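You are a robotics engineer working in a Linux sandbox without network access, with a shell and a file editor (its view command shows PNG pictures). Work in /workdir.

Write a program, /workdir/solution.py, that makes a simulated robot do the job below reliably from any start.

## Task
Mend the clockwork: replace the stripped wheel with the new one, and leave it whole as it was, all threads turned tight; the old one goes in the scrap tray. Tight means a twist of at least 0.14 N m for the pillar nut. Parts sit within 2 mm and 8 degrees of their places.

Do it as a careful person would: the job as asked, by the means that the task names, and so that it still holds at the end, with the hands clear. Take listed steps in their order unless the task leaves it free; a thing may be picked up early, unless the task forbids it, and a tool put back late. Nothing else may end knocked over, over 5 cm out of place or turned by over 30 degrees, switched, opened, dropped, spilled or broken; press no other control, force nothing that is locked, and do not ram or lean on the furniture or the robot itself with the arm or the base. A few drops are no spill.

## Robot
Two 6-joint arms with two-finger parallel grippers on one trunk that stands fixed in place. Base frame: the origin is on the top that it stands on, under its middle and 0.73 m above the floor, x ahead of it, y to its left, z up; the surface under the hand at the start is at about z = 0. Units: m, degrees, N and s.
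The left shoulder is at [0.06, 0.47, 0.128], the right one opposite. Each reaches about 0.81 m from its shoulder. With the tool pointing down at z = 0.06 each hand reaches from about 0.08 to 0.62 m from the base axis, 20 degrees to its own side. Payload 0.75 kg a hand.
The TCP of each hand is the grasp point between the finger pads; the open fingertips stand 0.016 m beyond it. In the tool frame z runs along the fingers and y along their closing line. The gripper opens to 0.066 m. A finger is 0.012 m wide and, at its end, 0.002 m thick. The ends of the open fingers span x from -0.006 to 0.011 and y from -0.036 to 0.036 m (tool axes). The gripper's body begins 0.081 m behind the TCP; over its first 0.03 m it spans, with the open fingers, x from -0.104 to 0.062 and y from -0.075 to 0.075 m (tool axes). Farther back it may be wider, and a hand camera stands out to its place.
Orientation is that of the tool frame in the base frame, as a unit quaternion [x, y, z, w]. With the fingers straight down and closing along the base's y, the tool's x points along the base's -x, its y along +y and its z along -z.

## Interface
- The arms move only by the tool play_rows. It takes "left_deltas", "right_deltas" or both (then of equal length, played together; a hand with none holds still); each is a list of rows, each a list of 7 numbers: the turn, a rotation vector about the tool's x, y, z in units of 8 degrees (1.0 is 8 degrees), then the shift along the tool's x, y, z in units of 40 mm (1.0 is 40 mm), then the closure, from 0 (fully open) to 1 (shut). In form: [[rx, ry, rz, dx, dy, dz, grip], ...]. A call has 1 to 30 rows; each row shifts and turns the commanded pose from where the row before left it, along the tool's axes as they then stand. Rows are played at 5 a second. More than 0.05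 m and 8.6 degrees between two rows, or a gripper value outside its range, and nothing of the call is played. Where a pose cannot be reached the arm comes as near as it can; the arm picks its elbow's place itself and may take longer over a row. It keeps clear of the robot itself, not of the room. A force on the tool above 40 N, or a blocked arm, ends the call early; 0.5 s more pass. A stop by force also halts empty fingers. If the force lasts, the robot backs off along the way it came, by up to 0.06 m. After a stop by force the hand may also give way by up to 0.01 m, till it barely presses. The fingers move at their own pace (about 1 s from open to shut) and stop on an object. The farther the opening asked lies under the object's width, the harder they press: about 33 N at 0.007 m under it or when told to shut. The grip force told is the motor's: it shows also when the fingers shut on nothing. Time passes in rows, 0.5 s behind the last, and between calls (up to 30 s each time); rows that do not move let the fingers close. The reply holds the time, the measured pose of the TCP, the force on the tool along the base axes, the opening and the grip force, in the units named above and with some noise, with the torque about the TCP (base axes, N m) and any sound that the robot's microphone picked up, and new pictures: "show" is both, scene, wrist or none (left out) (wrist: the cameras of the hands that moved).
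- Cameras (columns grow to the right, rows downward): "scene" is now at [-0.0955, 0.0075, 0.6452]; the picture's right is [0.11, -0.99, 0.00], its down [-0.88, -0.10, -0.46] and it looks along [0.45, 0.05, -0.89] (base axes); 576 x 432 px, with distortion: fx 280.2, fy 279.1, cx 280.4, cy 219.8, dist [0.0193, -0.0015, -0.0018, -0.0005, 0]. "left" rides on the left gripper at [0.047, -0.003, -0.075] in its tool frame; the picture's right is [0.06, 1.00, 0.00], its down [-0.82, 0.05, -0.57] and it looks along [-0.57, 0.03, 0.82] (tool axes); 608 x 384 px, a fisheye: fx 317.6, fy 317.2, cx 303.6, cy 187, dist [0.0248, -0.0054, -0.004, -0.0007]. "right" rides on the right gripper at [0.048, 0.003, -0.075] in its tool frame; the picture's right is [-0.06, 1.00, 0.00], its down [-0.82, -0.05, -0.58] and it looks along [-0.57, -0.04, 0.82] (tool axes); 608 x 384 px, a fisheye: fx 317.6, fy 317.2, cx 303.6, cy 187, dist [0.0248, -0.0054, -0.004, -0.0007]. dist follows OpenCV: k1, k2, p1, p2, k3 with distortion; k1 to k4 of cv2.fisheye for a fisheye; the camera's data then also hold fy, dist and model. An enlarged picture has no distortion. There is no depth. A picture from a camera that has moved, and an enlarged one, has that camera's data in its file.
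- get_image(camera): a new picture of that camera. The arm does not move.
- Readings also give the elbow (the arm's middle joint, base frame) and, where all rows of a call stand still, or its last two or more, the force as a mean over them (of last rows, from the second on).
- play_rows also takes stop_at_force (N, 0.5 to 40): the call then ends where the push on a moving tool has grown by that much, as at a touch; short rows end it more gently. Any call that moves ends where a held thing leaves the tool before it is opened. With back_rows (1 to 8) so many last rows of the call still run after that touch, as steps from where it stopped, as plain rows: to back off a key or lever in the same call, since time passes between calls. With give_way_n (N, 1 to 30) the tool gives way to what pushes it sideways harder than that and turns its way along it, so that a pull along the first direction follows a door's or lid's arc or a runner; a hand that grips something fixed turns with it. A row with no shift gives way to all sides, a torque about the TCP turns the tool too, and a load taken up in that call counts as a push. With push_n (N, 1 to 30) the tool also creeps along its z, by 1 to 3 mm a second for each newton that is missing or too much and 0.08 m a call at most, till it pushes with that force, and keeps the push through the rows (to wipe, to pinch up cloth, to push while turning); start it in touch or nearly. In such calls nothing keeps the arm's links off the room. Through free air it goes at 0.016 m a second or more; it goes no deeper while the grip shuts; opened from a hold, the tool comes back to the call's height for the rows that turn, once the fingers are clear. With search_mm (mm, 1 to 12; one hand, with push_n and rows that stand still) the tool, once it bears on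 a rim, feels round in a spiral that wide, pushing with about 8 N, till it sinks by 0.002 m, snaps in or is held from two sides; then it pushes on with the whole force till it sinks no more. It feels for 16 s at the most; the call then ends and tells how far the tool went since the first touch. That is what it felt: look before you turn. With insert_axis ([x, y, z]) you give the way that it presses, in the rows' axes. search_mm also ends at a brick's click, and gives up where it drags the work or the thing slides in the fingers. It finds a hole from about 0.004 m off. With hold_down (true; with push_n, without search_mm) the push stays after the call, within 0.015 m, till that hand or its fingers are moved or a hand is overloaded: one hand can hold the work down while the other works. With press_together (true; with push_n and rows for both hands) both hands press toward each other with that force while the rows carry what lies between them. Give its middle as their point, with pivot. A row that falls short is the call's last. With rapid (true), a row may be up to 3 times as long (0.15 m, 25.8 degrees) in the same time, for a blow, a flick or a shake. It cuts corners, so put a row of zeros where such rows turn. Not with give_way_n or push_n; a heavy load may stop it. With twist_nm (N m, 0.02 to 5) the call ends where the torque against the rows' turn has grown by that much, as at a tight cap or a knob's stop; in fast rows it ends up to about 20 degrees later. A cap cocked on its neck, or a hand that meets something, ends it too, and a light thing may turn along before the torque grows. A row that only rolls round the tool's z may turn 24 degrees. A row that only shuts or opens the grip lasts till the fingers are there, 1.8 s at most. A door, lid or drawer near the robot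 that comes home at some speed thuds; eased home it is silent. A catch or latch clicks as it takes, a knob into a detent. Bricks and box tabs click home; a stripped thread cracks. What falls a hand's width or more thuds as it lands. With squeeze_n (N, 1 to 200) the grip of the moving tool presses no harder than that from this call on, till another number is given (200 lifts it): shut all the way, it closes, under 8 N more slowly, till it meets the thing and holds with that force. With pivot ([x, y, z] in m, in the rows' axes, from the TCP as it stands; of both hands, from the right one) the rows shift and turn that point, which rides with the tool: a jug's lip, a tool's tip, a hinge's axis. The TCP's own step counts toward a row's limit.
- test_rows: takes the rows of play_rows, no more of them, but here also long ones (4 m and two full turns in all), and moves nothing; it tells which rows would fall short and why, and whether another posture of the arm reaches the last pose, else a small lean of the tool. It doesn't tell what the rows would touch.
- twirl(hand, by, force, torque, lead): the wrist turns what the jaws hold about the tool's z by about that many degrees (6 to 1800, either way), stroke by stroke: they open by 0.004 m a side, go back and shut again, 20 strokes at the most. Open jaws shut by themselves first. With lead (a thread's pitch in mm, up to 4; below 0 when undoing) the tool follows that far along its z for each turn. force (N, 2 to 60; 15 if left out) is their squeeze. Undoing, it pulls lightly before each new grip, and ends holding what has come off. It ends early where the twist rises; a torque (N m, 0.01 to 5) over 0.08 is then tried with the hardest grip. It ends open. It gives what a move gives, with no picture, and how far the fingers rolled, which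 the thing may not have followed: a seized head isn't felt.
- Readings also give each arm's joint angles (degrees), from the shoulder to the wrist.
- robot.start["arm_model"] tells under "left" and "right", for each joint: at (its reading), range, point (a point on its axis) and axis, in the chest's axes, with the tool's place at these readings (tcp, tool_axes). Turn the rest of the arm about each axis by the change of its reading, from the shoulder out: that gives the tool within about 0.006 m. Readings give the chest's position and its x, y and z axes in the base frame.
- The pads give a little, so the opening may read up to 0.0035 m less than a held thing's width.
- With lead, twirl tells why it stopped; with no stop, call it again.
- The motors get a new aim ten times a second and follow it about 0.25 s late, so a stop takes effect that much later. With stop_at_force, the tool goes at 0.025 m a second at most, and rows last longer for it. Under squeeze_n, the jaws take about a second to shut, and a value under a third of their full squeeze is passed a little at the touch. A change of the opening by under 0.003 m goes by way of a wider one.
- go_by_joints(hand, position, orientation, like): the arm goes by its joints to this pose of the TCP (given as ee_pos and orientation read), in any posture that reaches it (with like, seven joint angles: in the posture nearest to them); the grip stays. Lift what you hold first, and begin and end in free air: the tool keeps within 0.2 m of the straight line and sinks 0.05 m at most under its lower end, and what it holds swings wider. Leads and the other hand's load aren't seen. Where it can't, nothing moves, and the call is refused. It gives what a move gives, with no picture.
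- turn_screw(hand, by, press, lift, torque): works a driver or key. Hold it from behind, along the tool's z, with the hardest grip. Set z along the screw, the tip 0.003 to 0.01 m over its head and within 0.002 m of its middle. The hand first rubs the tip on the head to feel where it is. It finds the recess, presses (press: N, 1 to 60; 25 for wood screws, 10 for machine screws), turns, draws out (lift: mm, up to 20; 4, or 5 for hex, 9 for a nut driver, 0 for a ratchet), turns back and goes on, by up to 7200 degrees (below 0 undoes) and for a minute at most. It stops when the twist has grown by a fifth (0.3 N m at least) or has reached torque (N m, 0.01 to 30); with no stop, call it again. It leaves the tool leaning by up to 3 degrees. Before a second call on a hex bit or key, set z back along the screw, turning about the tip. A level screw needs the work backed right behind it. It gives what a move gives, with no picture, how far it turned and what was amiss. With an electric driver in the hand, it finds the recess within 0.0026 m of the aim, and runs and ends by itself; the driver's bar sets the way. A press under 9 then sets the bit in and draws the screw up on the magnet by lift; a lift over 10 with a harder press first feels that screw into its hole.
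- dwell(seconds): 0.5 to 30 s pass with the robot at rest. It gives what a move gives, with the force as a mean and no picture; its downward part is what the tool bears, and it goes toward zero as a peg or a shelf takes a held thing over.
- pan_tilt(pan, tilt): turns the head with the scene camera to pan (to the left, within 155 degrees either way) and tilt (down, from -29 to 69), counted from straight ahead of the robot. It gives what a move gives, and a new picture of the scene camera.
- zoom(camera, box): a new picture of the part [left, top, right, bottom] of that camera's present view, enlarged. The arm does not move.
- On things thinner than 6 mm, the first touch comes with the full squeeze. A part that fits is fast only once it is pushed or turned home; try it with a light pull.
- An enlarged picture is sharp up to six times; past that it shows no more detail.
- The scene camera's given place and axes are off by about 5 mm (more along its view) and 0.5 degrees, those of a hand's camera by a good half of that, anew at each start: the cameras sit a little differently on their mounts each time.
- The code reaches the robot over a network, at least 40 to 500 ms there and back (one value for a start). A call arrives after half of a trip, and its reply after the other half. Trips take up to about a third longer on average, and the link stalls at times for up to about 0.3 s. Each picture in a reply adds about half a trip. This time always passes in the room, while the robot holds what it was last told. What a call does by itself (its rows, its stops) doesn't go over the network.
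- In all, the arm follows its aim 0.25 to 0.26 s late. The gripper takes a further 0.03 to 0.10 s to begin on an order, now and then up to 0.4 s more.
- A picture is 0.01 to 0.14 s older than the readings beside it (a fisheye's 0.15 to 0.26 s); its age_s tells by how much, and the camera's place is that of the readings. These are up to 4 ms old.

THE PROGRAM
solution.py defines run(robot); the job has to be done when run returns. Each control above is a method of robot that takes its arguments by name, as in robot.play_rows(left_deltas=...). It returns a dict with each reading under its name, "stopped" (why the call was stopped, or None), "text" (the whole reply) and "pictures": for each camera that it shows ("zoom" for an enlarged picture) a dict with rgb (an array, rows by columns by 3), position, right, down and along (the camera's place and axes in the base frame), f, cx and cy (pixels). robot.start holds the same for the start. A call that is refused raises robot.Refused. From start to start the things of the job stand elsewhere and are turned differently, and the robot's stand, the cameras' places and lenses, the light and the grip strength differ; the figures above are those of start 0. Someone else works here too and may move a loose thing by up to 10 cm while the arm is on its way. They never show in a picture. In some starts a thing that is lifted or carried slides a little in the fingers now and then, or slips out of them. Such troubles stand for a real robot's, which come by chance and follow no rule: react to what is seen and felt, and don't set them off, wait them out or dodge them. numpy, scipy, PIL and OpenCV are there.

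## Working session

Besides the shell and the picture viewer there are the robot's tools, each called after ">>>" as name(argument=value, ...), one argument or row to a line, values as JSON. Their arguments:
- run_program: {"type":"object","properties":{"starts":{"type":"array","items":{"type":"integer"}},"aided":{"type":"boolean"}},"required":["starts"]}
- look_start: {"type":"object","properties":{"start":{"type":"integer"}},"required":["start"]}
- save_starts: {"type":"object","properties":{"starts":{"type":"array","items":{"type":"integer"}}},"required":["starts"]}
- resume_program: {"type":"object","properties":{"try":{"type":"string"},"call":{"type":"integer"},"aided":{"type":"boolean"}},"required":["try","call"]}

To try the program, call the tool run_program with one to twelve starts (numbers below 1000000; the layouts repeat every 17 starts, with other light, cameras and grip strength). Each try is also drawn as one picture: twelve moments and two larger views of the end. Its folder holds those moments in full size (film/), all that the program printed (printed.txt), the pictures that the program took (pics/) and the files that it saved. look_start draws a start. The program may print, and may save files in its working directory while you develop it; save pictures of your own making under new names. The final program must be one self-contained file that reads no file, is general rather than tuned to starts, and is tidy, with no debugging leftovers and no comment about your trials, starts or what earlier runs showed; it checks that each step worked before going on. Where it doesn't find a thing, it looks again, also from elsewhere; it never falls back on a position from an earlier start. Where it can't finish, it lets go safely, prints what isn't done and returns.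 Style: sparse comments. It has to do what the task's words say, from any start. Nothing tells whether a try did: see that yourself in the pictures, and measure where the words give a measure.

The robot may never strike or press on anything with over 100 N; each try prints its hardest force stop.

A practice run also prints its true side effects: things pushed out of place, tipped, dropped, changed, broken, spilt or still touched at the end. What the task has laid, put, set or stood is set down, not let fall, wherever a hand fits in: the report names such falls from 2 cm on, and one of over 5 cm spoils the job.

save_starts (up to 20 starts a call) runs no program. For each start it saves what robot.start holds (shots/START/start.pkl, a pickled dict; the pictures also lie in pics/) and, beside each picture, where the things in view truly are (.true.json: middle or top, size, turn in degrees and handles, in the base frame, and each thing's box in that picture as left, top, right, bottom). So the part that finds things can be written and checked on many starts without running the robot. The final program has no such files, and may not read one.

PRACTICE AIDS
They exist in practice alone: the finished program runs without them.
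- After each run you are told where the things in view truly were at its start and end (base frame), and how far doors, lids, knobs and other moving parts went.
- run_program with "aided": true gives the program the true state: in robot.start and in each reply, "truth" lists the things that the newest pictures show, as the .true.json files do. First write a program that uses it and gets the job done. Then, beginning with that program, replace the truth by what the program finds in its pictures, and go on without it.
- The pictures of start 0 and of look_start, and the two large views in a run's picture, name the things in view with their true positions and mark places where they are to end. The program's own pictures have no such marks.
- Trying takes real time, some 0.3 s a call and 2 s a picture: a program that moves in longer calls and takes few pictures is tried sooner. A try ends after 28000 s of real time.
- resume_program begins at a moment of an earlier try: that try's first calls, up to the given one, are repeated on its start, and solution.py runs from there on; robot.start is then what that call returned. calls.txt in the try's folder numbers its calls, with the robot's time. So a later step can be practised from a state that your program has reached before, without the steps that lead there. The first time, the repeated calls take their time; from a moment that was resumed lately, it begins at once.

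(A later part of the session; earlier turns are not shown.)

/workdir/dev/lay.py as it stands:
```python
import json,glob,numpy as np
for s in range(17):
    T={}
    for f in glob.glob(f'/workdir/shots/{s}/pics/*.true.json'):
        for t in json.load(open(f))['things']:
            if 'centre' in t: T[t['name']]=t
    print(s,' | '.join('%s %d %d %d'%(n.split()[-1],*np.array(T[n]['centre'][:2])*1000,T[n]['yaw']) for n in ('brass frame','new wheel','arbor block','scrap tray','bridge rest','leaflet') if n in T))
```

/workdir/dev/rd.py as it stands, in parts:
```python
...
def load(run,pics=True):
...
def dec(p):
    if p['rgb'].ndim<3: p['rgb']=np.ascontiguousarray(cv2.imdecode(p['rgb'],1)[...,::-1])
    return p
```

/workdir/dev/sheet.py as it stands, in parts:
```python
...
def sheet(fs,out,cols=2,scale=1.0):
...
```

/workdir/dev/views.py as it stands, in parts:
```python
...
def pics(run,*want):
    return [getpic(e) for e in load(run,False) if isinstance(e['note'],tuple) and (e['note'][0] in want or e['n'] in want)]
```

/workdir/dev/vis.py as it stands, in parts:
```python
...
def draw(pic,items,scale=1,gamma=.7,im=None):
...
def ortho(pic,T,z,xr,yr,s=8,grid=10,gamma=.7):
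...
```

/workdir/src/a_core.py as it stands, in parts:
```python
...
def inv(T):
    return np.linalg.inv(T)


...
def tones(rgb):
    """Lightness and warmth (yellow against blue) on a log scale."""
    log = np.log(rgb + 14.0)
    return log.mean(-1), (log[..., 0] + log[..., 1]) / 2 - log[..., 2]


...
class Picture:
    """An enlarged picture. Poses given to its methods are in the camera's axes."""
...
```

```bash
cd /workdir && cat dev/e6.py dev/e7.py dev/e8.py dev/rd.py dev/vis.py dev/views.py dev/show.py; python dev/lay.py
```

```text
def tr(name,k=0):
    t=[t for t in _REC[0].truth if name in t['name'] and 'centre' in t]
    for t in t: trace('   TRUE',t['name'],np.array(t['centre'])*1e3,np.array(t['foot_top_z'])*1e3,t['yaw'],t['tilt'])
def run(robot):
    robot=Rec(robot)
    a=Arm(robot,'right'); l=Arm(robot,'left'); F=true_pose('brass frame')
    trace(a.find_mount(),a.mount[:3,3],l.find_mount(),l.mount[:3,3])
    l.renew_aim(shift(z=10)@l.read); a.renew_aim(shift(z=10)@a.read)
    l.glide(hand_down(200,150,330,0),hand_down(110,250,260,-90))
    S=FRAME+placed(BRIDGE,shift(z=BRIDGE_LOW))+sum([placed(NUT,shift(*p,BRIDGE_TOP)) for p in PILLARS],[])
    a.glide(F@hand_down(0,-50,135))
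    def fix(first=False):
        robot.note=('fix',a.pose,a.mount,a.gap)
        pic=a.look(WIDE_VIEW if first else HAND_VIEW); T=inv(pic.camera)@F
        if first:
            f=pic.find(S,[T@shift(z=z)@turn(Z,y) for z in (-8,0,8) for y in range(-6,7,2)],(10,4),70,5,3)
            f=pic.fit(S,f.pose,(10,4),6)
        else: f=pic.find(S,[T],(3,.5),16,2)
        P=F@inv(f.pose)@inv(a.mount); trace('fix',f.score,step_between(a.pose,P)); a.correct(P)
    def snap(tag): robot.note=(tag,a.pose,a.mount,a.gap); a.look()
    fix(True)
    for n in (1,0):
        def G(yaw,z): return F@hand_down(*PILLARS[n],z+FINGERTIP,yaw)@shift(-3.3)
        a.glide(G(90,85)); fix()
        a.open_to(36)
        y0=a.bearing(a.read)-166; y1=y0+332
        a.glide(G(y0,76)); a.settle(G(y0,70),side=2,height=2)
        for k in range(8):
            z=BRIDGE_TOP+2.5+.6*k
            if k: a.open_to(36); a.play([a.aim@turn(Z,d) for d in (166,332)],rapid=True)
            a.settle(G(y0,z),side=1.3)
            a.open_to(0)
            a.play([a.aim_for(G(y,z+.5)) for y in np.linspace(y0,y1 if k<7 else 90,15)[1:]],rapid=True)
            trace('turned',a.miss(G(y1,z)),a.gap,a.reply['right_ft_force'],a.reply['right_wrist_torque'],a.reply['time']); tr('nut')
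        del S[-2:]
        a.rise(20); tr('nut'); snap('nut held')
        P=hand_down(290,-130-50*n,18,90)@shift(-3.3)
        a.glide(shift(z=80)@P,shift(z=20)@P); snap('nut held')
        a.settle(shift(z=6)@P,side=2,height=2); a.sink(6,20); trace(a.pose[:3,3]); tr('nut')
        a.open_to(36); snap('nut table'); a.rise(25); snap('nut table'); a.glide(shift(z=90)@P); tr('nut')
        checkpoint('x',(a,l,F,S))
    def G(z): return F@hand_down(4.5,-21,z+FINGERTIP,90)@shift(-3.6)
    a.glide(G(85)); fix(); a.open_to(40); a.settle(G(64)); fix(); a.settle(G(53.5))
    a.open_to(0); trace(a.gap); a.rise(28); tr('bridge'); tr('wheel'); tr('anchor'); snap('bridge held')
    del S[len(FRAME):]
    P=hand_down(290,-20,16,90)@shift(-3.6)
    a.glide(shift(z=82)@P,shift(z=20)@P); snap('bridge held')
    a.settle(shift(z=6)@P,side=2,height=2); a.sink(6,20); trace(a.pose[:3,3]); tr('train bridge')
    a.open_to(40); a.rise(25); snap('bridge table'); a.glide(shift(z=60)@P); snap('bridge table'); tr('train bridge')
    a.open_to(66); a.glide(shift(z=120)@P)
    checkpoint('x',(a,l,F,S))
    for p,yaw,lean in [((0,-20,100),90,0),((0,-30,105),180,0),((0,-30,105),0,0),((10,-30,98),180,35),((5,-30,100),135,30),((-5,-30,100),45,25),((-10,-35,100),0,25)]:
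        a.glide(F@hand_down(*p,yaw,lean)); snap('open')
    a.glide(F@hand_down(0,-40,110))
    checkpoint('x',(a,l,F,S))
def run(robot):
    robot,(a,l,F,S)=restore(robot,13,165)
    B=true_pose('arbor block')
    W=[THIRD_WHEEL,FOURTH_WHEEL,ESCAPE_WHEEL,ANCHOR]; N=['stripped','fourth','escape','anchor']
    def look(tag): robot.note=(tag,a.pose,a.mount,a.gap); return a.look()
    def fix(n):
        S=FRAME+sum([placed(W[k],shift(*BUSHES[k],PLATE_TOP)) for k in range(n)],[])
        pic=look('fix'); f=pic.find(S,[inv(pic.camera)@F],(3,.5),16,2)
        P=F@inv(f.pose)@inv(a.mount); trace('fix',f.score,step_between(a.pose,P)); a.correct(P)
    for k in (3,2,1):
        home=F@shift(*BUSHES[k],PLATE_TOP)
        G=home@hand_down(0,0,[20,23,26,27][k]+FINGERTIP)@shift(-3.8)
        a.glide(shift(z=35)@G); a.open_to(20); fix(k+1); a.settle(shift(z=16)@G,side=1.5,height=2); fix(k+1); a.settle(G,side=.7)
        a.open_to(0); H=inv(a.pose)@home; trace('gap',a.gap,a.miss(G)); tr(N[k]); look('grip')
        a.rise(16); trace(a.miss(G)); a.rise(35); tr('wheel','anchor'); fix(k)
        if k!=2:
            a.glide(hand_down(150,-120,330,90,75)); robot.get_image(camera='scene')
            c=robot._r.start; sh=robot.get_image(camera='scene')['pictures']['scene']; p=Picture(sh)
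            u,v=p.project(carry(inv(p.read),carry(a.pose@H,[0,0,15]))); robot.note=('side',); robot.zoom(camera='scene',box=[int(u-40),max(0,int(v-30)),int(u+40),max(0,int(v-30))+60])
        hole=[None,(24,48),(-24,48),(24,0)][k]
        def goal(z): return shift(*carry(B,[*hole,BLOCK_TOP+z]))@inv(H)
        tip=H[:3,3]
        a.glide(goal(70),goal(25))
        for z in (8,2.5):
            pic=look('block'); pic.cover_shapes(W[k],inv(a.mount)@H); f=pic.find(BLOCK,[inv(pic.camera)@B],(5,.7),40 if z==8 else 10,3,3)
            trace('block',f.score,step_between(B,pic.camera@f.pose)); B=pic.camera@f.pose
            a.settle(goal(z),tip,side=1.5 if z==8 else .5)
        for t in range(5):
            a.nudge(a.turns_for(-5*Z),pace=1,free=False); m=a.miss(goal(0),tip); trace('peck',m,a.reply['right_ft_force']); tr(N[k])
            if m[2]>1.3: break
            a.settle(goal(2.5),tip,side=.5)
        for t in range(5):
            a.nudge(a.turns_for(-2.5*Z),pace=1,free=False); m=a.miss(goal(0),tip); trace('on',m,a.reply['right_ft_force']); tr(N[k])
        a.nudge(np.zeros(6),free=False); trace('relax',a.miss(goal(0),tip),a.reply['right_ft_force'])
        a.open_to(20); trace('open',a.miss(goal(0),tip)); a.rise(25); look('inblock'); tr(N[k]); a.glide(goal(70))
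        checkpoint('x',(a,l,F,B))
    a.open_to(66)
    for p,yaw,lean in [((0,-20,100),90,0),((0,-30,100),180,0),((0,-30,100),0,0),((10,-30,90),180,35),((5,-30,90),135,30)]:
        a.glide(F@hand_down(*p,yaw,lean)); look('open')
    a.glide(F@hand_down(0,-40,110))
    checkpoint('x',(a,l,F,B))
def run(robot):
    robot=Rec(robot)
    a=Arm(robot,'right'); l=Arm(robot,'left')
    trace(a.read[:3,3],l.read[:3,3],a.yaw_of(a.read),l.yaw_of(l.read))
    trace(a.find_mount(),a.mount[:3,3],l.find_mount(),l.mount[:3,3])
    a.renew_aim(hand_down(*a.read[:2,3],320,a.yaw_of(a.read)))
    a.glide(hand_down(300,-340,290,0))
    l.renew_aim(hand_down(*l.read[:2,3],330,l.yaw_of(l.read)))
    l.glide(hand_down(140,200,330,-70),hand_down(130,290,280,-70))
    trace(a.angles,l.angles)
    whole=Picture(robot.pan_tilt(pan=0,tilt=66)['pictures']['scene']); T=robot.truth
    def view(x,y,hx,hy,tag):
        px=np.clip(whole.project(carry(inv(whole.read),lifted(box(hx,hy,(x,y)),20))),0,whole.size).round().astype(int)
        robot.note=(tag,T); robot.zoom(camera='scene',box=[*px.min(0).tolist(),*px.max(0).tolist()])
    view(160,-20,290,470,'all')
    for n,h in (('brass frame',(100,135)),('arbor block',(100,130)),('scrap tray',(75,100)),('new wheel',(60,80))):
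        t=[t for t in T if t['name']==n and 'centre' in t][0]
        view(*np.array(t['centre'][:2])*1e3,*h,n)
import pickle,cv2,glob,numpy as np
np.set_printoptions(precision=3,suppress=True,linewidth=200)
def folder(run):
    run=str(run).split(':'); return sorted(glob.glob(f'/workdir/runs/{int(run[0]):03d}_start'+(run[1] if len(run)>1 else '*')))[0]
def load(run,pics=True):
    out=[]
    with open(folder(run)+'/log.pkl','rb') as f:
        while True:
            try: e=pickle.load(f)
            except Exception: break
            if pics:
                for p in e['reply']['pictures'].values(): dec(p)
            out.append(e)
    return out
def dec(p):
    if p['rgb'].ndim<3: p['rgb']=np.ascontiguousarray(cv2.imdecode(p['rgb'],1)[...,::-1])
    return p
import sys; sys.path.insert(0,'/workdir/src')
from rd import *
from a_core import *
from sheet import sheet
def undist(p,f=330,size=(700,520)):
    K=np.array([[p['f'],0,p['cx']],[0,p['fy'],p['cy']],[0,0,1]]); N=np.array([[f,0,size[0]/2],[0,f,size[1]/2],[0,0,1]])
    m1,m2=cv2.fisheye.initUndistortRectifyMap(K,np.array(p['dist']),np.eye(3),N,size,cv2.CV_32FC1)
    return {**p,'rgb':cv2.remap(p['rgb'],m1,m2,cv2.INTER_CUBIC),'f':f,'cx':size[0]/2,'cy':size[1]/2}
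def toolpose(r,h):
    T=shift(*np.array(r[h+'_ee_pos'])*1e3); T[:3,:3]=Rotation.from_quat(r[h+'_orientation']).as_matrix(); return T
def draw(pic,items,scale=1,gamma=.7,im=None):
    if im is None:
        im=(255*(pic.rgb/255)**gamma).clip(0,255).astype('uint8')
        im=cv2.resize(im,None,fx=scale,fy=scale,interpolation=cv2.INTER_CUBIC)
    for it in items:
        shapes,T=it[:2]
        rows,px,n=pic.outline(shapes,T)
        if not len(rows): continue
        o,s=pic.steps_near(px,n,rows[:,9],3); m=(s*np.exp(-.5*(o/1.2)**2)).max(1)
        for (u,v),k in zip((px+.5)*scale-.5,m):
            cv2.circle(im,(int(u*16),int(v*16)),12,(it[2] if len(it)>2 else (0,255,0)) if k>.25 else (255,0,0),-1,cv2.LINE_AA,4)
    return im
def ortho(pic,T,z,xr,yr,s=8,grid=10,gamma=.7):
    # picture up = +x, right = -y
    xs=xr[1]-np.arange(int((xr[1]-xr[0])*s))/s; ys=yr[1]-np.arange(int((yr[1]-yr[0])*s))/s
    Yg,Xg=np.meshgrid(ys,xs); P=np.dstack([Xg,Yg,np.full_like(Xg,z)])
    im=(255*(pic.colours(pic.project(carry(T,P)))/255).clip(0,1)**gamma).astype('uint8')
    if grid:
        for x in np.arange(np.ceil(xr[0]/grid)*grid,xr[1],grid):
            cv2.putText(im,'%g'%x,(0,int((xr[1]-x)*s)+4),0,.4,(0,255,255),1)
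            for y in np.arange(np.ceil(yr[0]/grid)*grid,yr[1],grid):
                cv2.drawMarker(im,(int(round((yr[1]-y)*s)),int(round((xr[1]-x)*s))),(0,255,255),0,5)
        for y in np.arange(np.ceil(yr[0]/grid)*grid,yr[1],grid): cv2.putText(im,'%g'%y,(int((yr[1]-y)*s)-10,10),0,.4,(0,255,255),1)
    return im
from ba import *
exec(open('/workdir/src/b_model.py').read())
def getpic(e):
    tag,pose,mount,gap=e['note'][:4]
    pic=Picture(dec(e['reply']['pictures']['zoom']))
    finger = np.array([(9, 0, 16), (-1.3, 0, 16), (9, 1.5, 16), (-12.5, 0, -50), (19, 13, -25),(0, 40, -50), (19, 35, -40)]) + Y * gap / 2
    for side in (1, -1): pic.cover(carry(inv(mount), finger * (1, side, 1)))
    pic.camera=pose@mount; pic.mount=mount; pic.n=e['n']; pic.gap=gap; pic.truth=e['reply'].get('truth')
    return pic
def pics(run,*want):
    return [getpic(e) for e in load(run,False) if isinstance(e['note'],tuple) and (e['note'][0] in want or e['n'] in want)]
import sys
from vis import *
L=load(sys.argv[1],False); cols=int(sys.argv[2]); sc=float(sys.argv[3]); want=sys.argv[4:]
ims=[]
for e in L:
    tag=e['note'][0] if isinstance(e['note'],tuple) else e['note']
    if tag in want or str(e['n']) in want:
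        for p in e['reply']['pictures'].values():
            im=(255*(dec(p)['rgb']/255)**.7).astype('uint8'); cv2.putText(im,'%d %s'%(e['n'],tag),(4,22),0,.8,(255,0,255),2); ims.append(im)
sheet(ims,'../pics/a.png',cols,sc)
0 frame 171 -35 -90 | wheel 69 -167 124 | block 184 -324 -68 | tray 112 300 -78 | rest 103 173 -64 | leaflet 322 302 -88
1 frame 171 -85 -90 | wheel 42 -95 63 | block 189 -350 -56 | tray 41 212 -81 | leaflet 336 204 -90
2 frame 171 -35 -90 | wheel 75 -86 -53 | block 116 -305 -124 | tray 36 138 -92 | rest 152 232 -120 | leaflet 308 308 -91
3 frame 171 15 -90 | wheel 285 -125 58 | block 147 -212 -106 | tray 36 227 -126 | rest 178 190 -57 | leaflet 338 396 -91
4 frame 171 -85 -90 | wheel 280 -68 32 | block 146 -303 -117 | tray 133 241 -87 | rest 157 74 -71 | leaflet 346 264 -91
5 frame 171 -35 -90 | wheel 52 -176 77 | block 179 -313 -114 | tray 50 258 -54 | rest 78 99 -72 | leaflet 311 332 -89
6 frame 121 15 -90 | wheel 330 -28 -138 | tray 8 265 -71 | rest 29 133 -106 | leaflet 275 342 -93
7 frame 171 65 -90 | wheel 167 -152 -49 | block 31 -171 -85 | tray 76 292 -98 | rest 55 163 -121 | leaflet 335 347 -88
8 frame 171 15 -90 | wheel 74 -99 154 | block 185 -204 -105 | tray 88 235 -97 | rest 171 230 -90 | leaflet 323 368 -95
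9 frame 171 -35 -90 | wheel 9 -192 -163 | block 258 -307 -102 | tray 130 324 -100 | rest 71 118 -61 | leaflet 336 347 -87
10 frame 121 15 -90 | wheel 275 -150 -88 | block -34 -247 -88 | tray 11 215 -65 | rest 126 199 -109 | leaflet 294 234 -88
11 frame 171 65 -90 | wheel 77 -252 92 | block 110 -183 -53 | tray 35 285 -119 | rest 166 288 -66 | leaflet 321 396 -90
12 frame 171 65 -90 | wheel 84 -22 -6 | tray 62 270 -63 | rest 173 250 -95 | leaflet 327 407 -87
13 frame 171 65 -90 | wheel 298 26 114 | block 103 -160 -77 | tray 27 287 -73 | rest 73 164 -60 | leaflet 331 359 -88
14 frame 171 -85 -90 | wheel 38 -196 18 | block 176 -350 -102 | rest 180 166 -80 | leaflet 331 202 -88
15 frame 121 -35 -90 | wheel 142 -199 118 | block 12 -198 -95 | leaflet 283 312 -92
16 frame 171 -35 -90 | wheel 35 -94 -121 | block 244 -315 -127 | tray 74 172 -57 | rest 185 212 -107 | leaflet 351 305 -90
```

```bash
cd /workdir/dev && python show.py 15:18 3 0.7 all 'brass frame' 'arbor block' 'scrap tray' 'new wheel' && cat sheet.py ba.py && python - <<'E'
import json
d=json.load(open('/workdir/shots/0/pics/000_scene.true.json')) if __import__('os').path.exists('/workdir/shots/0/pics/000_scene.true.json') else None
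print(json.dumps(d)[:5000])
E
ls /workdir/shots/0 /workdir/shots/0/pics /workdir/runs
```

```text
import sys,glob
from PIL import Image, ImageDraw
def sheet(fs,out,cols=2,scale=1.0):
    ims=[Image.open(f).convert('RGB') if isinstance(f,str) else Image.fromarray(f) for f in fs]
    ims=[i.resize((int(i.width*scale),int(i.height*scale)),Image.LANCZOS) if scale!=1 else i for i in ims]
    w=max(i.width for i in ims);h=max(i.height for i in ims)
    cols=min(cols,len(ims))
    W=Image.new('RGB',(w*cols,h*((len(ims)+cols-1)//cols)))
    d=ImageDraw.Draw(W)
    for k,i in enumerate(ims):
        W.paste(i,((k%cols)*w,(k//cols)*h))
        if isinstance(fs[k],str): d.text(((k%cols)*w+3,(k//cols)*h+3),fs[k].split('/')[-1][:-4],fill=(255,0,255))
    W.save(out)
if __name__=='__main__':
    sheet(sys.argv[4:],sys.argv[1],int(sys.argv[2]),float(sys.argv[3]))
from vis import *
def ba(views,build,par,free,reaches=(6,4,2.5,1.6,1.6),sp=(10,4),prior=1.5):
    """views: list of [pic,T,state]; build(par,state)->shapes; par: dict name->float or array"""
    par={k:np.array(v,float) for k,v in par.items()}
    idx=[(k,i) for k in free for i in range(par[k].size)]
    x0=np.array([par[k].flat[i] for k,i in idx]); n=len(idx)
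    def allrows(sh,eye): return np.concatenate([s.edges(eye) for s in sh])
    for reach in reaches:
        width=max(reach/2,.8); D=[]; cache={}
        for pic,T,st in views:
            key=repr(st)
            if key not in cache:
                L=[build(par,st)]
                for k,i in idx:
                    p2={a:b.copy() for a,b in par.items()}; p2[k].flat[i]+=1e-6; L.append(build(p2,st))
                cache[key]=L
            L=cache[key]; eye=inv(T)[:3,3]; R=allrows(L[0],eye)
            rows,px,nm=pic.outline(L[0],T)
            look={r[:9].tobytes():j for j,r in enumerate(R)}; sel=[look[r[:9].tobytes()] for r in rows]
            o,s=pic.steps_near(px,nm,rows[:,9],int(np.ceil(reach))+1)
            P=carry(T,rows[:,:3]); pull=np.c_[nm,-(nm*P[:,:2]).sum(1)/P[:,2]]*pic.f/P[:,2:]
            J=np.c_[pull,np.radians(np.cross(P-T[:3,3],pull))]
            Jp=np.zeros((len(rows),n))
            for j in range(n):
                R2=allrows(L[j+1],eye)
                if len(R2)==len(R):
                    d=(R2[sel,:3]-rows[:,:3])/1e-6; d[abs(d).max(1)>100]=0
                    Jp[:,j]=((d@T[:3,:3].T)*pull).sum(1)
            D.append((o,s,J,Jp))
        N=n+6*len(views); x=np.zeros(N); cur=np.array([par[k].flat[i] for k,i in idx])
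        for it in range(8):
            H=np.diag(np.r_[np.full(n,1/prior**2),np.tile(np.repeat(1/np.array(sp,float)**2,3),len(views))]); g=-H@x; g[:n]+=(x0-cur)/prior**2; sc=[]
            for v,(o,s,J,Jp) in enumerate(D):
                ii=np.r_[np.arange(n),n+6*v+np.arange(6)].astype(int); A=np.c_[Jp,J]
                miss=o-(A@x[ii])[:,None]; m=s*np.exp(-.5*(miss/width)**2); sh=m**2/((m**2).sum(1,keepdims=True)+.03)
                H[np.ix_(ii,ii)]+=A.T@(A*sh.sum(1)[:,None])/(2*width)**2; g[ii]+=A.T@(sh*miss).sum(1)/(2*width)**2; sc.append(m.max(1).mean())
            x+=np.linalg.solve(H,g)
        for j,(k,i) in enumerate(idx): par[k].flat[i]+=x[j]
        for v in range(len(views)): views[v][1]=moved(views[v][1],x[n+6*v:n+6*v+6])
    sd=np.sqrt(np.diag(inv(H)))
    print('scores',np.round(sc,2))
    for k in free: print(k,'=',np.round(par[k],2).tolist(),' sd %.2f'%max(sd[j] for j,(a,_) in enumerate(idx) if a==k))
    return par
{"time_s": 0.0, "things": [{"name": "new wheel", "centre": [0.069, -0.167, 0.021], "size": [0.037, 0.037, 0.041], "yaw": 124.0, "tilt": 0, "foot_top_z": [0.0, 0.041], "box": [356, 281, 374, 298]}, {"name": "fourth wheel", "centre": [0.18, -0.056, 0.04], "size": [0.031, 0.031, 0.041], "yaw": -90.0, "tilt": 0, "foot_top_z": [0.019, 0.06]}, {"name": "escape wheel", "centre": [0.172, -0.074, 0.04], "size": [0.024, 0.024, 0.041], "yaw": -90.0, "tilt": 0, "foot_top_z": [0.019, 0.06], "box": [322, 235, 331, 244]}, {"name": "blue anchor", "centre": [0.173, -0.089, 0.04], "size": [0.017, 0.028, 0.041], "yaw": -90.0, "tilt": 1, "foot_top_z": [0.019, 0.061], "box": [331, 235, 337, 244]}, {"name": "train bridge", "centre": [0.163, -0.074, 0.057], "size": [0.09, 0.05, 0.003], "yaw": -90.0, "tilt": 0, "foot_top_z": [0.055, 0.058], "box": [309, 229, 347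, 240]}, {"name": "pillar nut", "centre": [0.145, -0.037, 0.063], "size": [0.02, 0.02, 0.009], "yaw": -90.0, "tilt": 0, "foot_top_z": [0.058, 0.067], "box": [307, 239, 317, 249]}, {"name": "pillar nut", "centre": [0.179, -0.111, 0.063], "size": [0.02, 0.02, 0.009], "yaw": -90.0, "tilt": 0, "foot_top_z": [0.058, 0.067], "box": [340, 229, 349, 238]}, {"name": "stripped wheel", "centre": [0.171, -0.035, 0.04], "size": [0.037, 0.037, 0.041], "yaw": -90.0, "tilt": 0, "foot_top_z": [0.019, 0.061], "box": [302, 232, 318, 245]}, {"name": "scrap tray", "top": [0.112, 0.3, 0.004], "size": [0.092, 0.072], "yaw": -78.0}, {"name": "brass frame", "centre": [0.171, -0.035, 0.043], "size": [0.174, 0.076, 0.053], "yaw": -90.0, "tilt": 0, "foot_top_z": [0.016, 0.069], "box": [273, 222, 346, 259]}, {"name": "leaflet", "centre": [0.322, 0.302, 0.133], "size": [0.42, 0.193, 0.265], "yaw": -88.0, "tilt": 0, "foot_top_z": [0.0, 0.265], "box": [62, 76, 271, 217]}, {"name": "arbor block", "centre": [0.184, -0.324, 0.009], "size": [0.144, 0.092, 0.018], "yaw": -68.0, "tilt": 0, "foot_top_z": [0.0, 0.018], "box": [392, 226, 467, 276]}, {"name": "bridge rest", "centre": [0.103, 0.173, 0.007], "size": [0.084, 0.04, 0.014], "yaw": -64.0, "tilt": 0, "foot_top_z": [0.0, 0.014], "box": [203, 246, 241, 273]}, {"name": "scrap tray", "centre": [0.112, 0.3, 0.011], "size": [0.1, 0.08, 0.022], "yaw": -78.0, "tilt": 0, "foot_top_z": [0.0, 0.022], "box": [145, 231, 192, 267]}]}
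/workdir/runs:
002_start0
003_start0
004_start0
005_start0
006_start0
007_start0
008_start0
009_start0
009_start1
009_start2
010_start2
011_start0
012_start0
013_start0
014_start0
015_start18
015_start19
015_start20
015_start23
015_start24
015_start26
015_start27
015_start28
015_start29
015_start31
015_start32
015_start33

/workdir/shots/0:
pics
start.pkl

/workdir/shots/0/pics:
000_left.json
000_left.png
000_left.true.json
000_right.json
000_right.png
000_right.true.json
000_scene.json
000_scene.png
000_scene.true.json
```

View /workdir/pics/a.png

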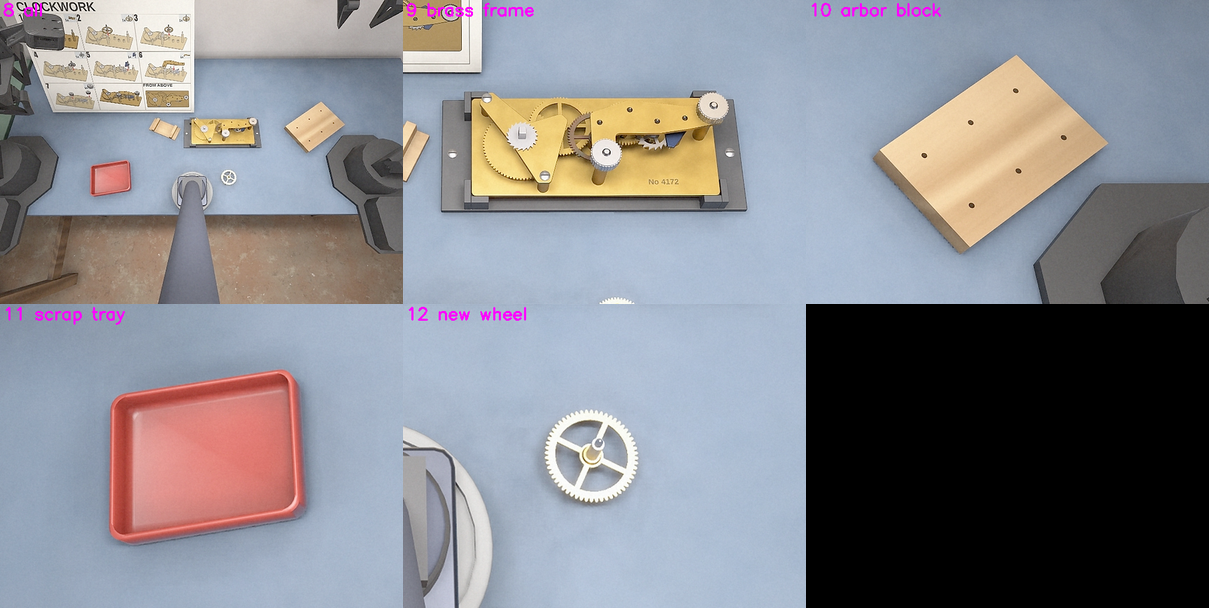

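```bash
cd /workdir/dev && grep -v "TRUE\|glide" ../runs/014_start0/trace.txt | sed -n 1,75p | cut -c1-150; cat > t12.py <<'E'
from vis import *
ims=[]
for s in (18,20,26,27,28,29,32):
    for e in load('15:%d'%s,False):
        if isinstance(e['note'],tuple) and e['note'][0]=='all':
            p=Picture(dec(e['reply']['pictures']['zoom'])); print(s,e['args'],p.size,p.f,p.read[:3,3])
            ims.append(ortho(p,inv(p.read),0,(-120,480),(-480,480),s=.5,grid=100,gamma=1))
sheet(ims,'../pics/a.png',3,1)
E
python t12.py
```

```text
[168] fix 0.73 [ 0.51 -0.38 -0.27 -0.04  0.42  0.09]
[168]    settle [ -0.77  -1.28 -16.23   0.51  -0.64  -0.02] [-0.09 -0.89 -0.33  0.08 -0.39 -0.03]
[169]    settle [-1.29 -0.79 -2.94 -0.96 -0.37 -0.07] [-0.09 -0.89 -0.2   0.08 -0.49 -0.  ]
[170]    settle [-2.27  1.11 -0.36 -0.41 -0.13  0.17] [ 0.06 -0.83 -0.2  -0.01 -0.45  0.13]
[171]    settle [-2.36 -0.64 -0.34 -0.74  0.35  0.08] [ 0.13 -0.83 -0.2   0.03 -0.34  0.17]
[172]    settle [-1.1  -0.05 -0.38 -0.57  0.03 -0.08] [ 0.13 -0.83 -0.2   0.12 -0.32  0.15]
[173] fix 0.71 [-0.02  0.18 -0.1   0.01  0.03  0.  ]
[173]    settle [ -1.07  -0.23 -16.28  -0.58   0.    -0.08] [ 0.13 -0.83 -0.2   0.12 -0.32  0.15]
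[174]    settle [-0.3   1.26  1.82  0.06 -0.36 -0.01] [ 0.13 -0.86 -0.28  0.17 -0.26  0.12]
[175]    settle [ 0.27  1.34  0.86  0.23 -0.67  0.  ] [ 0.13 -0.86 -0.32  0.14 -0.3   0.16]
[176]    settle [ 0.42 -1.1  -0.91 -0.66 -0.6   0.08] [ 0.13 -0.79 -0.32  0.09 -0.2   0.15]
[177]    settle [-0.06  0.47  0.3  -0.35 -0.44  0.16] [ 0.13 -0.77 -0.32  0.11 -0.15  0.1 ]
[178] gap 3.40 [-0.18  2.1   0.24  0.06 -0.52  0.25]
[180] [ -0.29   3.56 -14.83   0.56  -0.63   0.51]
[182] fix 0.65 [ 0.17  0.07  0.1  -0.    0.    0.14]
[184]   TEXT get_image ['taken'] None
[185]   TEXT get_image ['taken'] None
[188] block 0.81 [ 1.85  0.64  0.96  0.07  0.   -0.01]
[188]    settle [ -3.8    1.13 -21.93  -0.62   0.43  -1.82] [ 0.35 -0.48 -0.44  0.52 -0.08 -0.29]
[189]    settle [ 1.14 -1.25 -1.05 -0.17 -0.34 -0.67] [ 0.32 -0.49 -0.37  0.48 -0.22 -0.13]
[190]    settle [ 0.5  -1.37 -0.19 -0.27 -0.11  0.05] [ 0.32 -0.49 -0.35  0.37 -0.2  -0.09]
[191] block 0.78 [-0.28 -0.15  0.09 -0.04  0.06 -0.04]
[191]    settle [ 0.25 -1.52 -5.63 -0.27 -0.11  0.05] [ 0.32 -0.49 -0.35  0.37 -0.2  -0.09]
[192]    settle [ 1.02  0.28 -1.77 -0.45  0.2   0.01] [ 0.32 -0.49 -0.29  0.32 -0.4  -0.06]
[193]    settle [-0.29 -0.9  -1.48 -0.78  0.52 -0.08] [ 0.32 -0.34 -0.29  0.28 -0.38 -0.01]
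[194]    settle [ 0.54  0.05 -0.66 -0.45  0.2   0.08] [ 0.32 -0.29 -0.29  0.24 -0.41  0.  ]
[195]    settle [ 0.31  0.49 -0.96 -0.44  0.2  -0.56] [ 0.32 -0.29 -0.29  0.22 -0.47  0.21]
[196]    settle [ 0.03 -0.79  0.27 -0.69  0.11  0.32] [ 0.32 -0.3  -0.29  0.14 -0.41  0.18]
[197]    settle [ 0.78  0.02  0.49 -0.44 -0.13 -0.25] [ 0.32 -0.3  -0.29  0.1  -0.46  0.28]
[198]    settle [-0.21  0.54  0.45 -0.36  0.11 -0.17] [ 0.32 -0.3  -0.29  0.13 -0.47  0.32]
[199]    settle [-1.55 -1.42  0.41 -0.78  0.51 -0.01] [ 0.32 -0.3  -0.29  0.17 -0.32  0.27]
[200] peck [-0.45 -1.26  3.87 -0.94  0.16 -0.05] [0.3, -0.6, 3.1]
[201] on [-0.   -0.73  7.55 -0.95  0.15  0.  ] [-0.3, 0.8, 2.7]
[202] on [ 0.41 -0.57 10.36 -0.97  0.3   0.06] [0.1, -2.4, 9.5]
[203] on [ 0.19 -0.84 10.44 -1.05  0.22  0.06] [-0.1, -1.0, 16.2]
[204] on [ 0.06 -0.94 10.45 -1.05  0.38  0.06] [1.5, 0.1, 11.9]
[205] on [ 0.22 -1.   10.45 -1.13  0.3   0.06] [-0.2, -1.8, 11.2]
[206] relax [ 0.57 -0.83 10.36 -1.05  0.22  0.06] [3.1, 1.6, -3.0]
[207] open [ 1.12 -0.06 10.18 -0.97  0.14  0.06]
[210] CHECKPOINT x
[213] fix 0.69 [ 0.06  0.33  0.12 -0.03  0.01 -0.09]
[213]    settle [  0.84  -2.37 -18.85  -0.5   -0.21   0.04] [ 0.31 -0.3  -0.45  0.02 -0.68  0.29]
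[214]    settle [-0.14 -2.04  0.71 -0.04  0.07 -0.08] [ 0.31 -0.4  -0.35  0.03 -0.66  0.29]
[215]    settle [-0.31 -0.56  0.93  0.27  0.23  0.33] [ 0.31 -0.4  -0.35  0.07 -0.56  0.17]
[216] fix 0.70 [-0.34  0.1   0.05 -0.02 -0.06  0.06]
[216]    settle [  0.01  -0.66 -15.12   0.29   0.3    0.28] [ 0.31 -0.4  -0.35  0.07 -0.56  0.17]
[217]    settle [ 0.64 -0.19  4.4   0.28  0.25  0.  ] [ 0.31 -0.54 -0.41  0.05 -0.41  0.14]
[218]    settle [0.37 0.85 2.2  0.43 0.41 0.25] [ 0.31 -0.64 -0.41  0.06 -0.46  0.05]
[219]    settle [0.25 0.72 1.98 0.35 0.49 0.17] [ 0.31 -0.72 -0.41  0.07 -0.47 -0.01]
[220]    settle [-0.31 -1.26  1.31 -0.22  0.57  0.24] [ 0.31 -0.78 -0.41  0.07 -0.37 -0.06]
[221]    settle [ 0.15 -0.15  0.44  0.12  0.58 -0.4 ] [ 0.31 -0.81 -0.41  0.1  -0.38  0.02]
[222] gap 3.40 [ 0.32 -0.39  0.15 -0.12  0.33 -0.31]
[224] [  0.39  -0.86 -14.04  -0.03   0.45  -0.23]
[226] fix 0.56 [ 0.53  0.07  0.32 -0.01  0.04  0.01]
[228] block 0.73 [-0.32  0.04 -0.19 -0.26 -0.06  0.09]
[228]    settle [ -0.6   -0.19 -25.32  -0.9    0.26  -0.25] [ 0.18 -0.33 -0.51  0.1  -0.51 -0.07]
[229]    settle [-0.28 -1.7  -1.79 -0.54 -0.07 -0.19] [ 0.18 -0.23 -0.46  0.12 -0.52 -0.07]
[230]    settle [ 0.16 -1.1  -0.17 -0.14 -0.15 -0.11] [ 0.18 -0.2  -0.46  0.11 -0.45 -0.08]
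[231] block 0.74 [ 0.31 -0.14  0.44 -0.24 -0.13 -0.13]
[231]    settle [ 0.5  -1.09 -5.46 -0.14 -0.15 -0.11] [ 0.18 -0.2  -0.46  0.11 -0.45 -0.08]
[232]    settle [-0.48 -2.15 -1.82 -0.89  0.38 -0.15] [ 0.18 -0.2  -0.35  0.1  -0.49 -0.07]
[233]    settle [ 0.17  0.6  -0.22  0.15  0.14  0.33] [ 0.18 -0.22 -0.35  0.14 -0.57 -0.21]
[234]    settle [ 0.25  0.62 -0.31  0.15  0.15  0.17] [ 0.18 -0.22 -0.35  0.15 -0.62 -0.28]
[235]    settle [ 0.25  0.42 -0.41  0.15  0.15  0.17] [ 0.18 -0.22 -0.35  0.15 -0.67 -0.34]
[236] peck [ 0.29 -0.33  0.7  -0.09  0.05 -0.02] [0.1, -0.1, 3.0]
[236]    settle [ 0.28 -0.31  3.2  -0.09  0.05 -0.02] [ 0.18 -0.22 -0.35  0.15 -0.67 -0.34]
[237]    settle [ 0.4   0.33  0.    0.58 -0.25 -0.23] [ 0.18 -0.22 -0.34  0.12 -0.73 -0.24]
[238]    settle [-0.07 -0.7  -0.2   0.41 -0.25 -0.15] [ 0.18 -0.22 -0.34  0.07 -0.73 -0.14]
[239]    settle [-0.07 -0.7  -0.3   0.41 -0.25 -0.15] [ 0.18 -0.22 -0.34  0.05 -0.7  -0.08]
[240]    settle [-0.2  -0.7  -0.31  0.41 -0.09 -0.23] [ 0.18 -0.22 -0.34  0.08 -0.63 -0.07]
[241]    settle [ 0.26  0.39 -0.4   0.65 -0.17  0.1 ] [ 0.18 -0.22 -0.34  0.08 -0.66 -0.1 ]
[242] peck [ 0.37 -0.07  2.13  0.4  -0.11 -0.27] [-0.6, 0.1, 3.0]
[243] on [ 0.43 -0.38  4.63  0.56 -0.28 -0.21] [0.4, -0.7, 3.4]
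[244] on [ 0.36 -0.25  7.63  0.39 -0.14 -0.23] [0.2, 0.3, 2.4]
[245] on [ 0.38 -0.22  9.72  0.47 -0.39 -0.25] [0.4, -0.4, 2.5]
18 {'camera': 'scene', 'box': [71, 139, 508, 351]} [576 435] 344.8 [-99.1  -0.1 641.8]
20 {'camera': 'scene', 'box': [45, 129, 536, 367]} [576 435] 344.5 [-99.1   0.1 641.7]
26 {'camera': 'scene', 'box': [70, 138, 510, 353]} [576 435] 345.0 [-99.    0.1 641.8]
27 {'camera': 'scene', 'box': [87, 145, 491, 341]} [576 435] 345.3 [-99.2   0.1 641.7]
28 {'camera': 'scene', 'box': [81, 143, 498, 345]} [576 435] 344.1 [-99.   -0.  641.8]
29 {'camera': 'scene', 'box': [80, 142, 499, 345]} [576 435] 344.6 [-99.   -0.  641.8]
32 {'camera': 'scene', 'box': [58, 133, 522, 359]} [576 435] 344.6 [-99.4   0.  641.6]
```

View /workdir/pics/a.png

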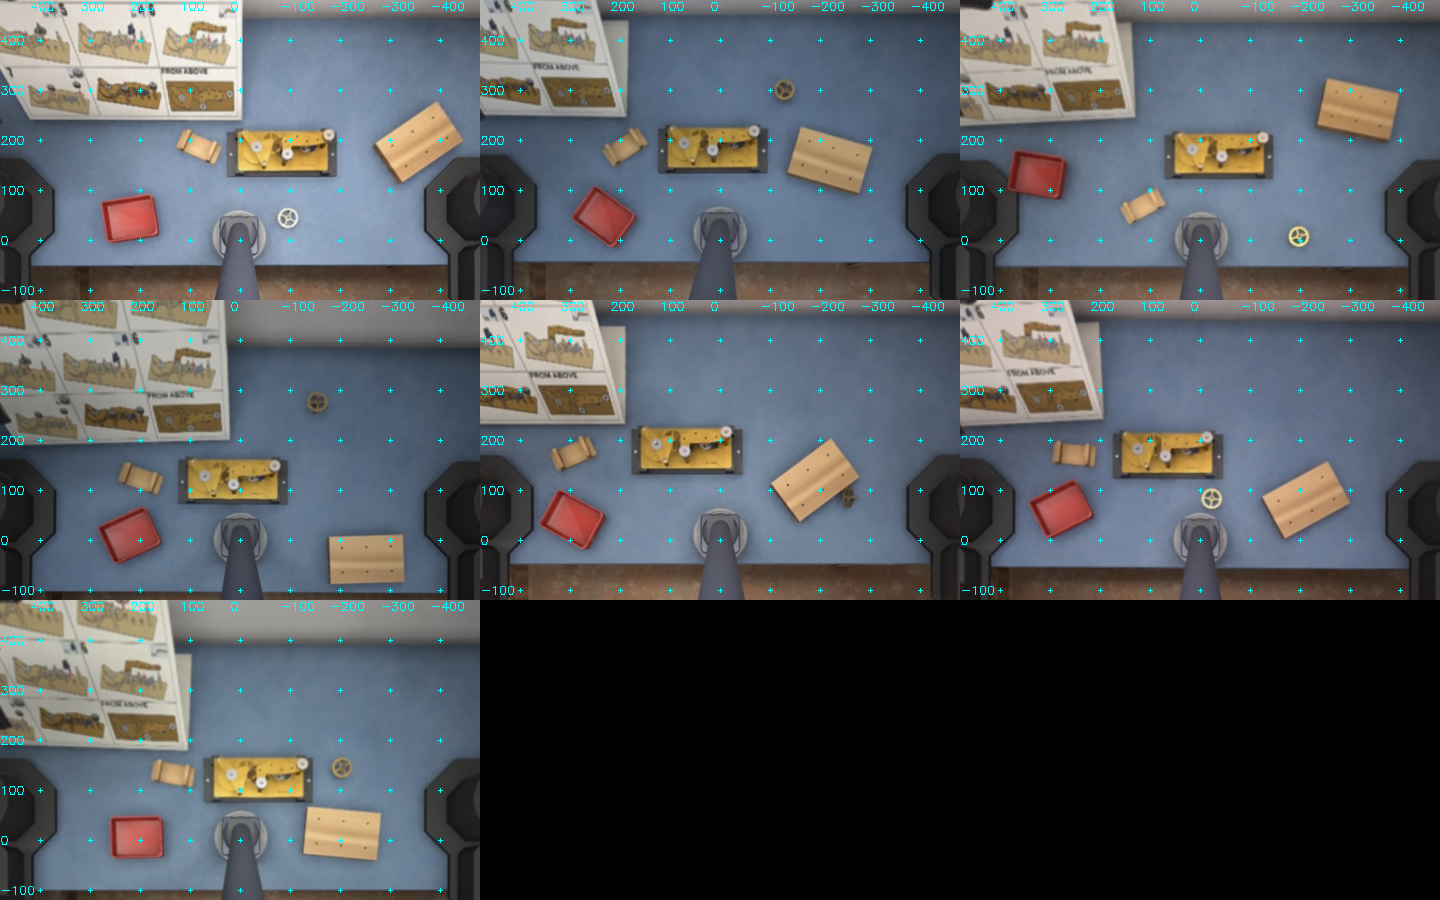

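```bash
cd /workdir/dev && cat > t13.py <<'E'
from vis import *
P=[]
for s in (18,20,26,27,28,29,32):
    for e in load('15:%d'%s,False):
        if isinstance(e['note'],tuple) and e['note'][0]=='all': P.append(Picture(dec(e['reply']['pictures']['zoom'])))
for s in range(17): P.append(Picture(pickle.load(open(f'../shots/{s}/start.pkl','rb'))['pictures']['scene']))
ims=[]
for p in P:
    o=ortho(p,inv(p.read),0,(-120,480),(-480,480),s=.5,grid=0,gamma=1).astype('f')
    l,w=tones(o); mid=w[50:240,90:390]; t=np.percentile(mid,20)
    print(np.percentile(mid,[2,10,20,30,40,50,60]).round(2))
    im=cv2.applyColorMap(((w-t+.1)/.6*255).clip(0,255).astype('uint8'),cv2.COLORMAP_JET)[...,::-1].copy(); ims.append(im)
sheet(ims,'../pics/a.png',4,.72)
E
python t13.py
```

```text
[-0.22 -0.21 -0.2  -0.2  -0.19 -0.19 -0.17]
[-0.28 -0.27 -0.26 -0.26 -0.25 -0.25 -0.24]
[-0.23 -0.22 -0.22 -0.21 -0.21 -0.2  -0.19]
[-0.27 -0.26 -0.25 -0.24 -0.24 -0.23 -0.18]
[-0.23 -0.22 -0.21 -0.21 -0.2  -0.2  -0.19]
[-0.24 -0.24 -0.23 -0.22 -0.22 -0.21 -0.2 ]
[-0.24 -0.22 -0.22 -0.21 -0.2  -0.2  -0.17]
[-0.32 -0.31 -0.31 -0.31 -0.3  -0.3  -0.29]
[-0.18 -0.17 -0.16 -0.16 -0.15 -0.14 -0.07]
[-0.22 -0.21 -0.2  -0.19 -0.19 -0.18 -0.17]
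[-0.14 -0.13 -0.12 -0.11 -0.11 -0.1  -0.09]
[-0.21 -0.21 -0.2  -0.2  -0.19 -0.19 -0.17]
[-0.23 -0.22 -0.22 -0.21 -0.21 -0.2  -0.19]
[-0.24 -0.23 -0.22 -0.22 -0.21 -0.21 -0.2 ]
[-0.2  -0.19 -0.18 -0.18 -0.17 -0.17 -0.16]
[-0.23 -0.22 -0.21 -0.21 -0.2  -0.19 -0.17]
[-0.18 -0.17 -0.17 -0.16 -0.16 -0.15 -0.15]
[-0.2  -0.19 -0.19 -0.18 -0.17 -0.16 -0.09]
[-0.18 -0.17 -0.16 -0.15 -0.15 -0.15 -0.14]
[-0.21 -0.2  -0.19 -0.19 -0.18 -0.18 -0.17]
[-0.26 -0.25 -0.24 -0.24 -0.23 -0.23 -0.22]
[-0.17 -0.16 -0.15 -0.15 -0.14 -0.13 -0.05]
[-0.28 -0.27 -0.26 -0.26 -0.25 -0.25 -0.21]
[-0.13 -0.11 -0.11 -0.1  -0.1  -0.09 -0.08]
```

View /workdir/pics/a.png

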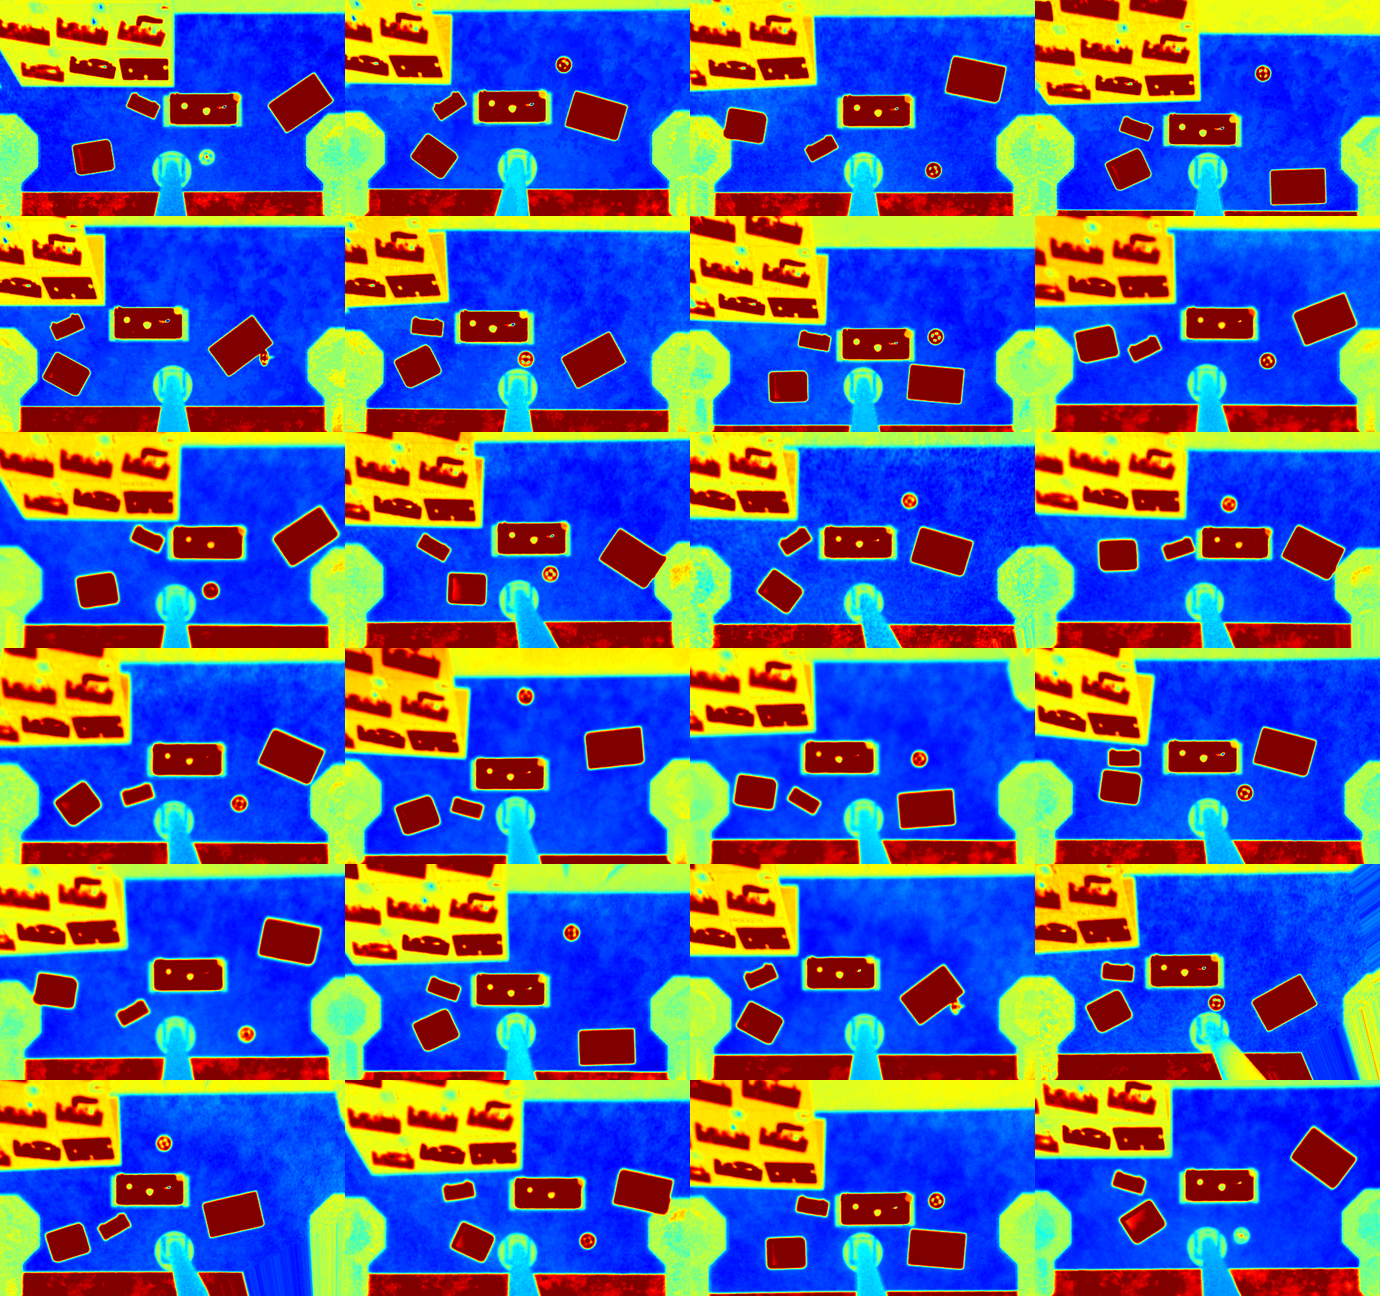

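```bash
cd /workdir/dev && cat > t14.py <<'E'
from views import *
V=pics(13,'nut held','nut table')[:4]+pics(14,'block')[:1]+pics(14,'inblock')[:1]
ims=[]
for p in V:
    im=draw(p,[],1); print(p.n,p.size,p.f); ims.append(im)
sheet(ims,'../pics/a.png',3,.8)
E
python t14.py
```

```text
56 [608 608] 648.0
58 [608 608] 648.0
63 [608 608] 648.0
65 [608 608] 648.0
188 [608 608] 648.0
209 [608 608] 648.0
```

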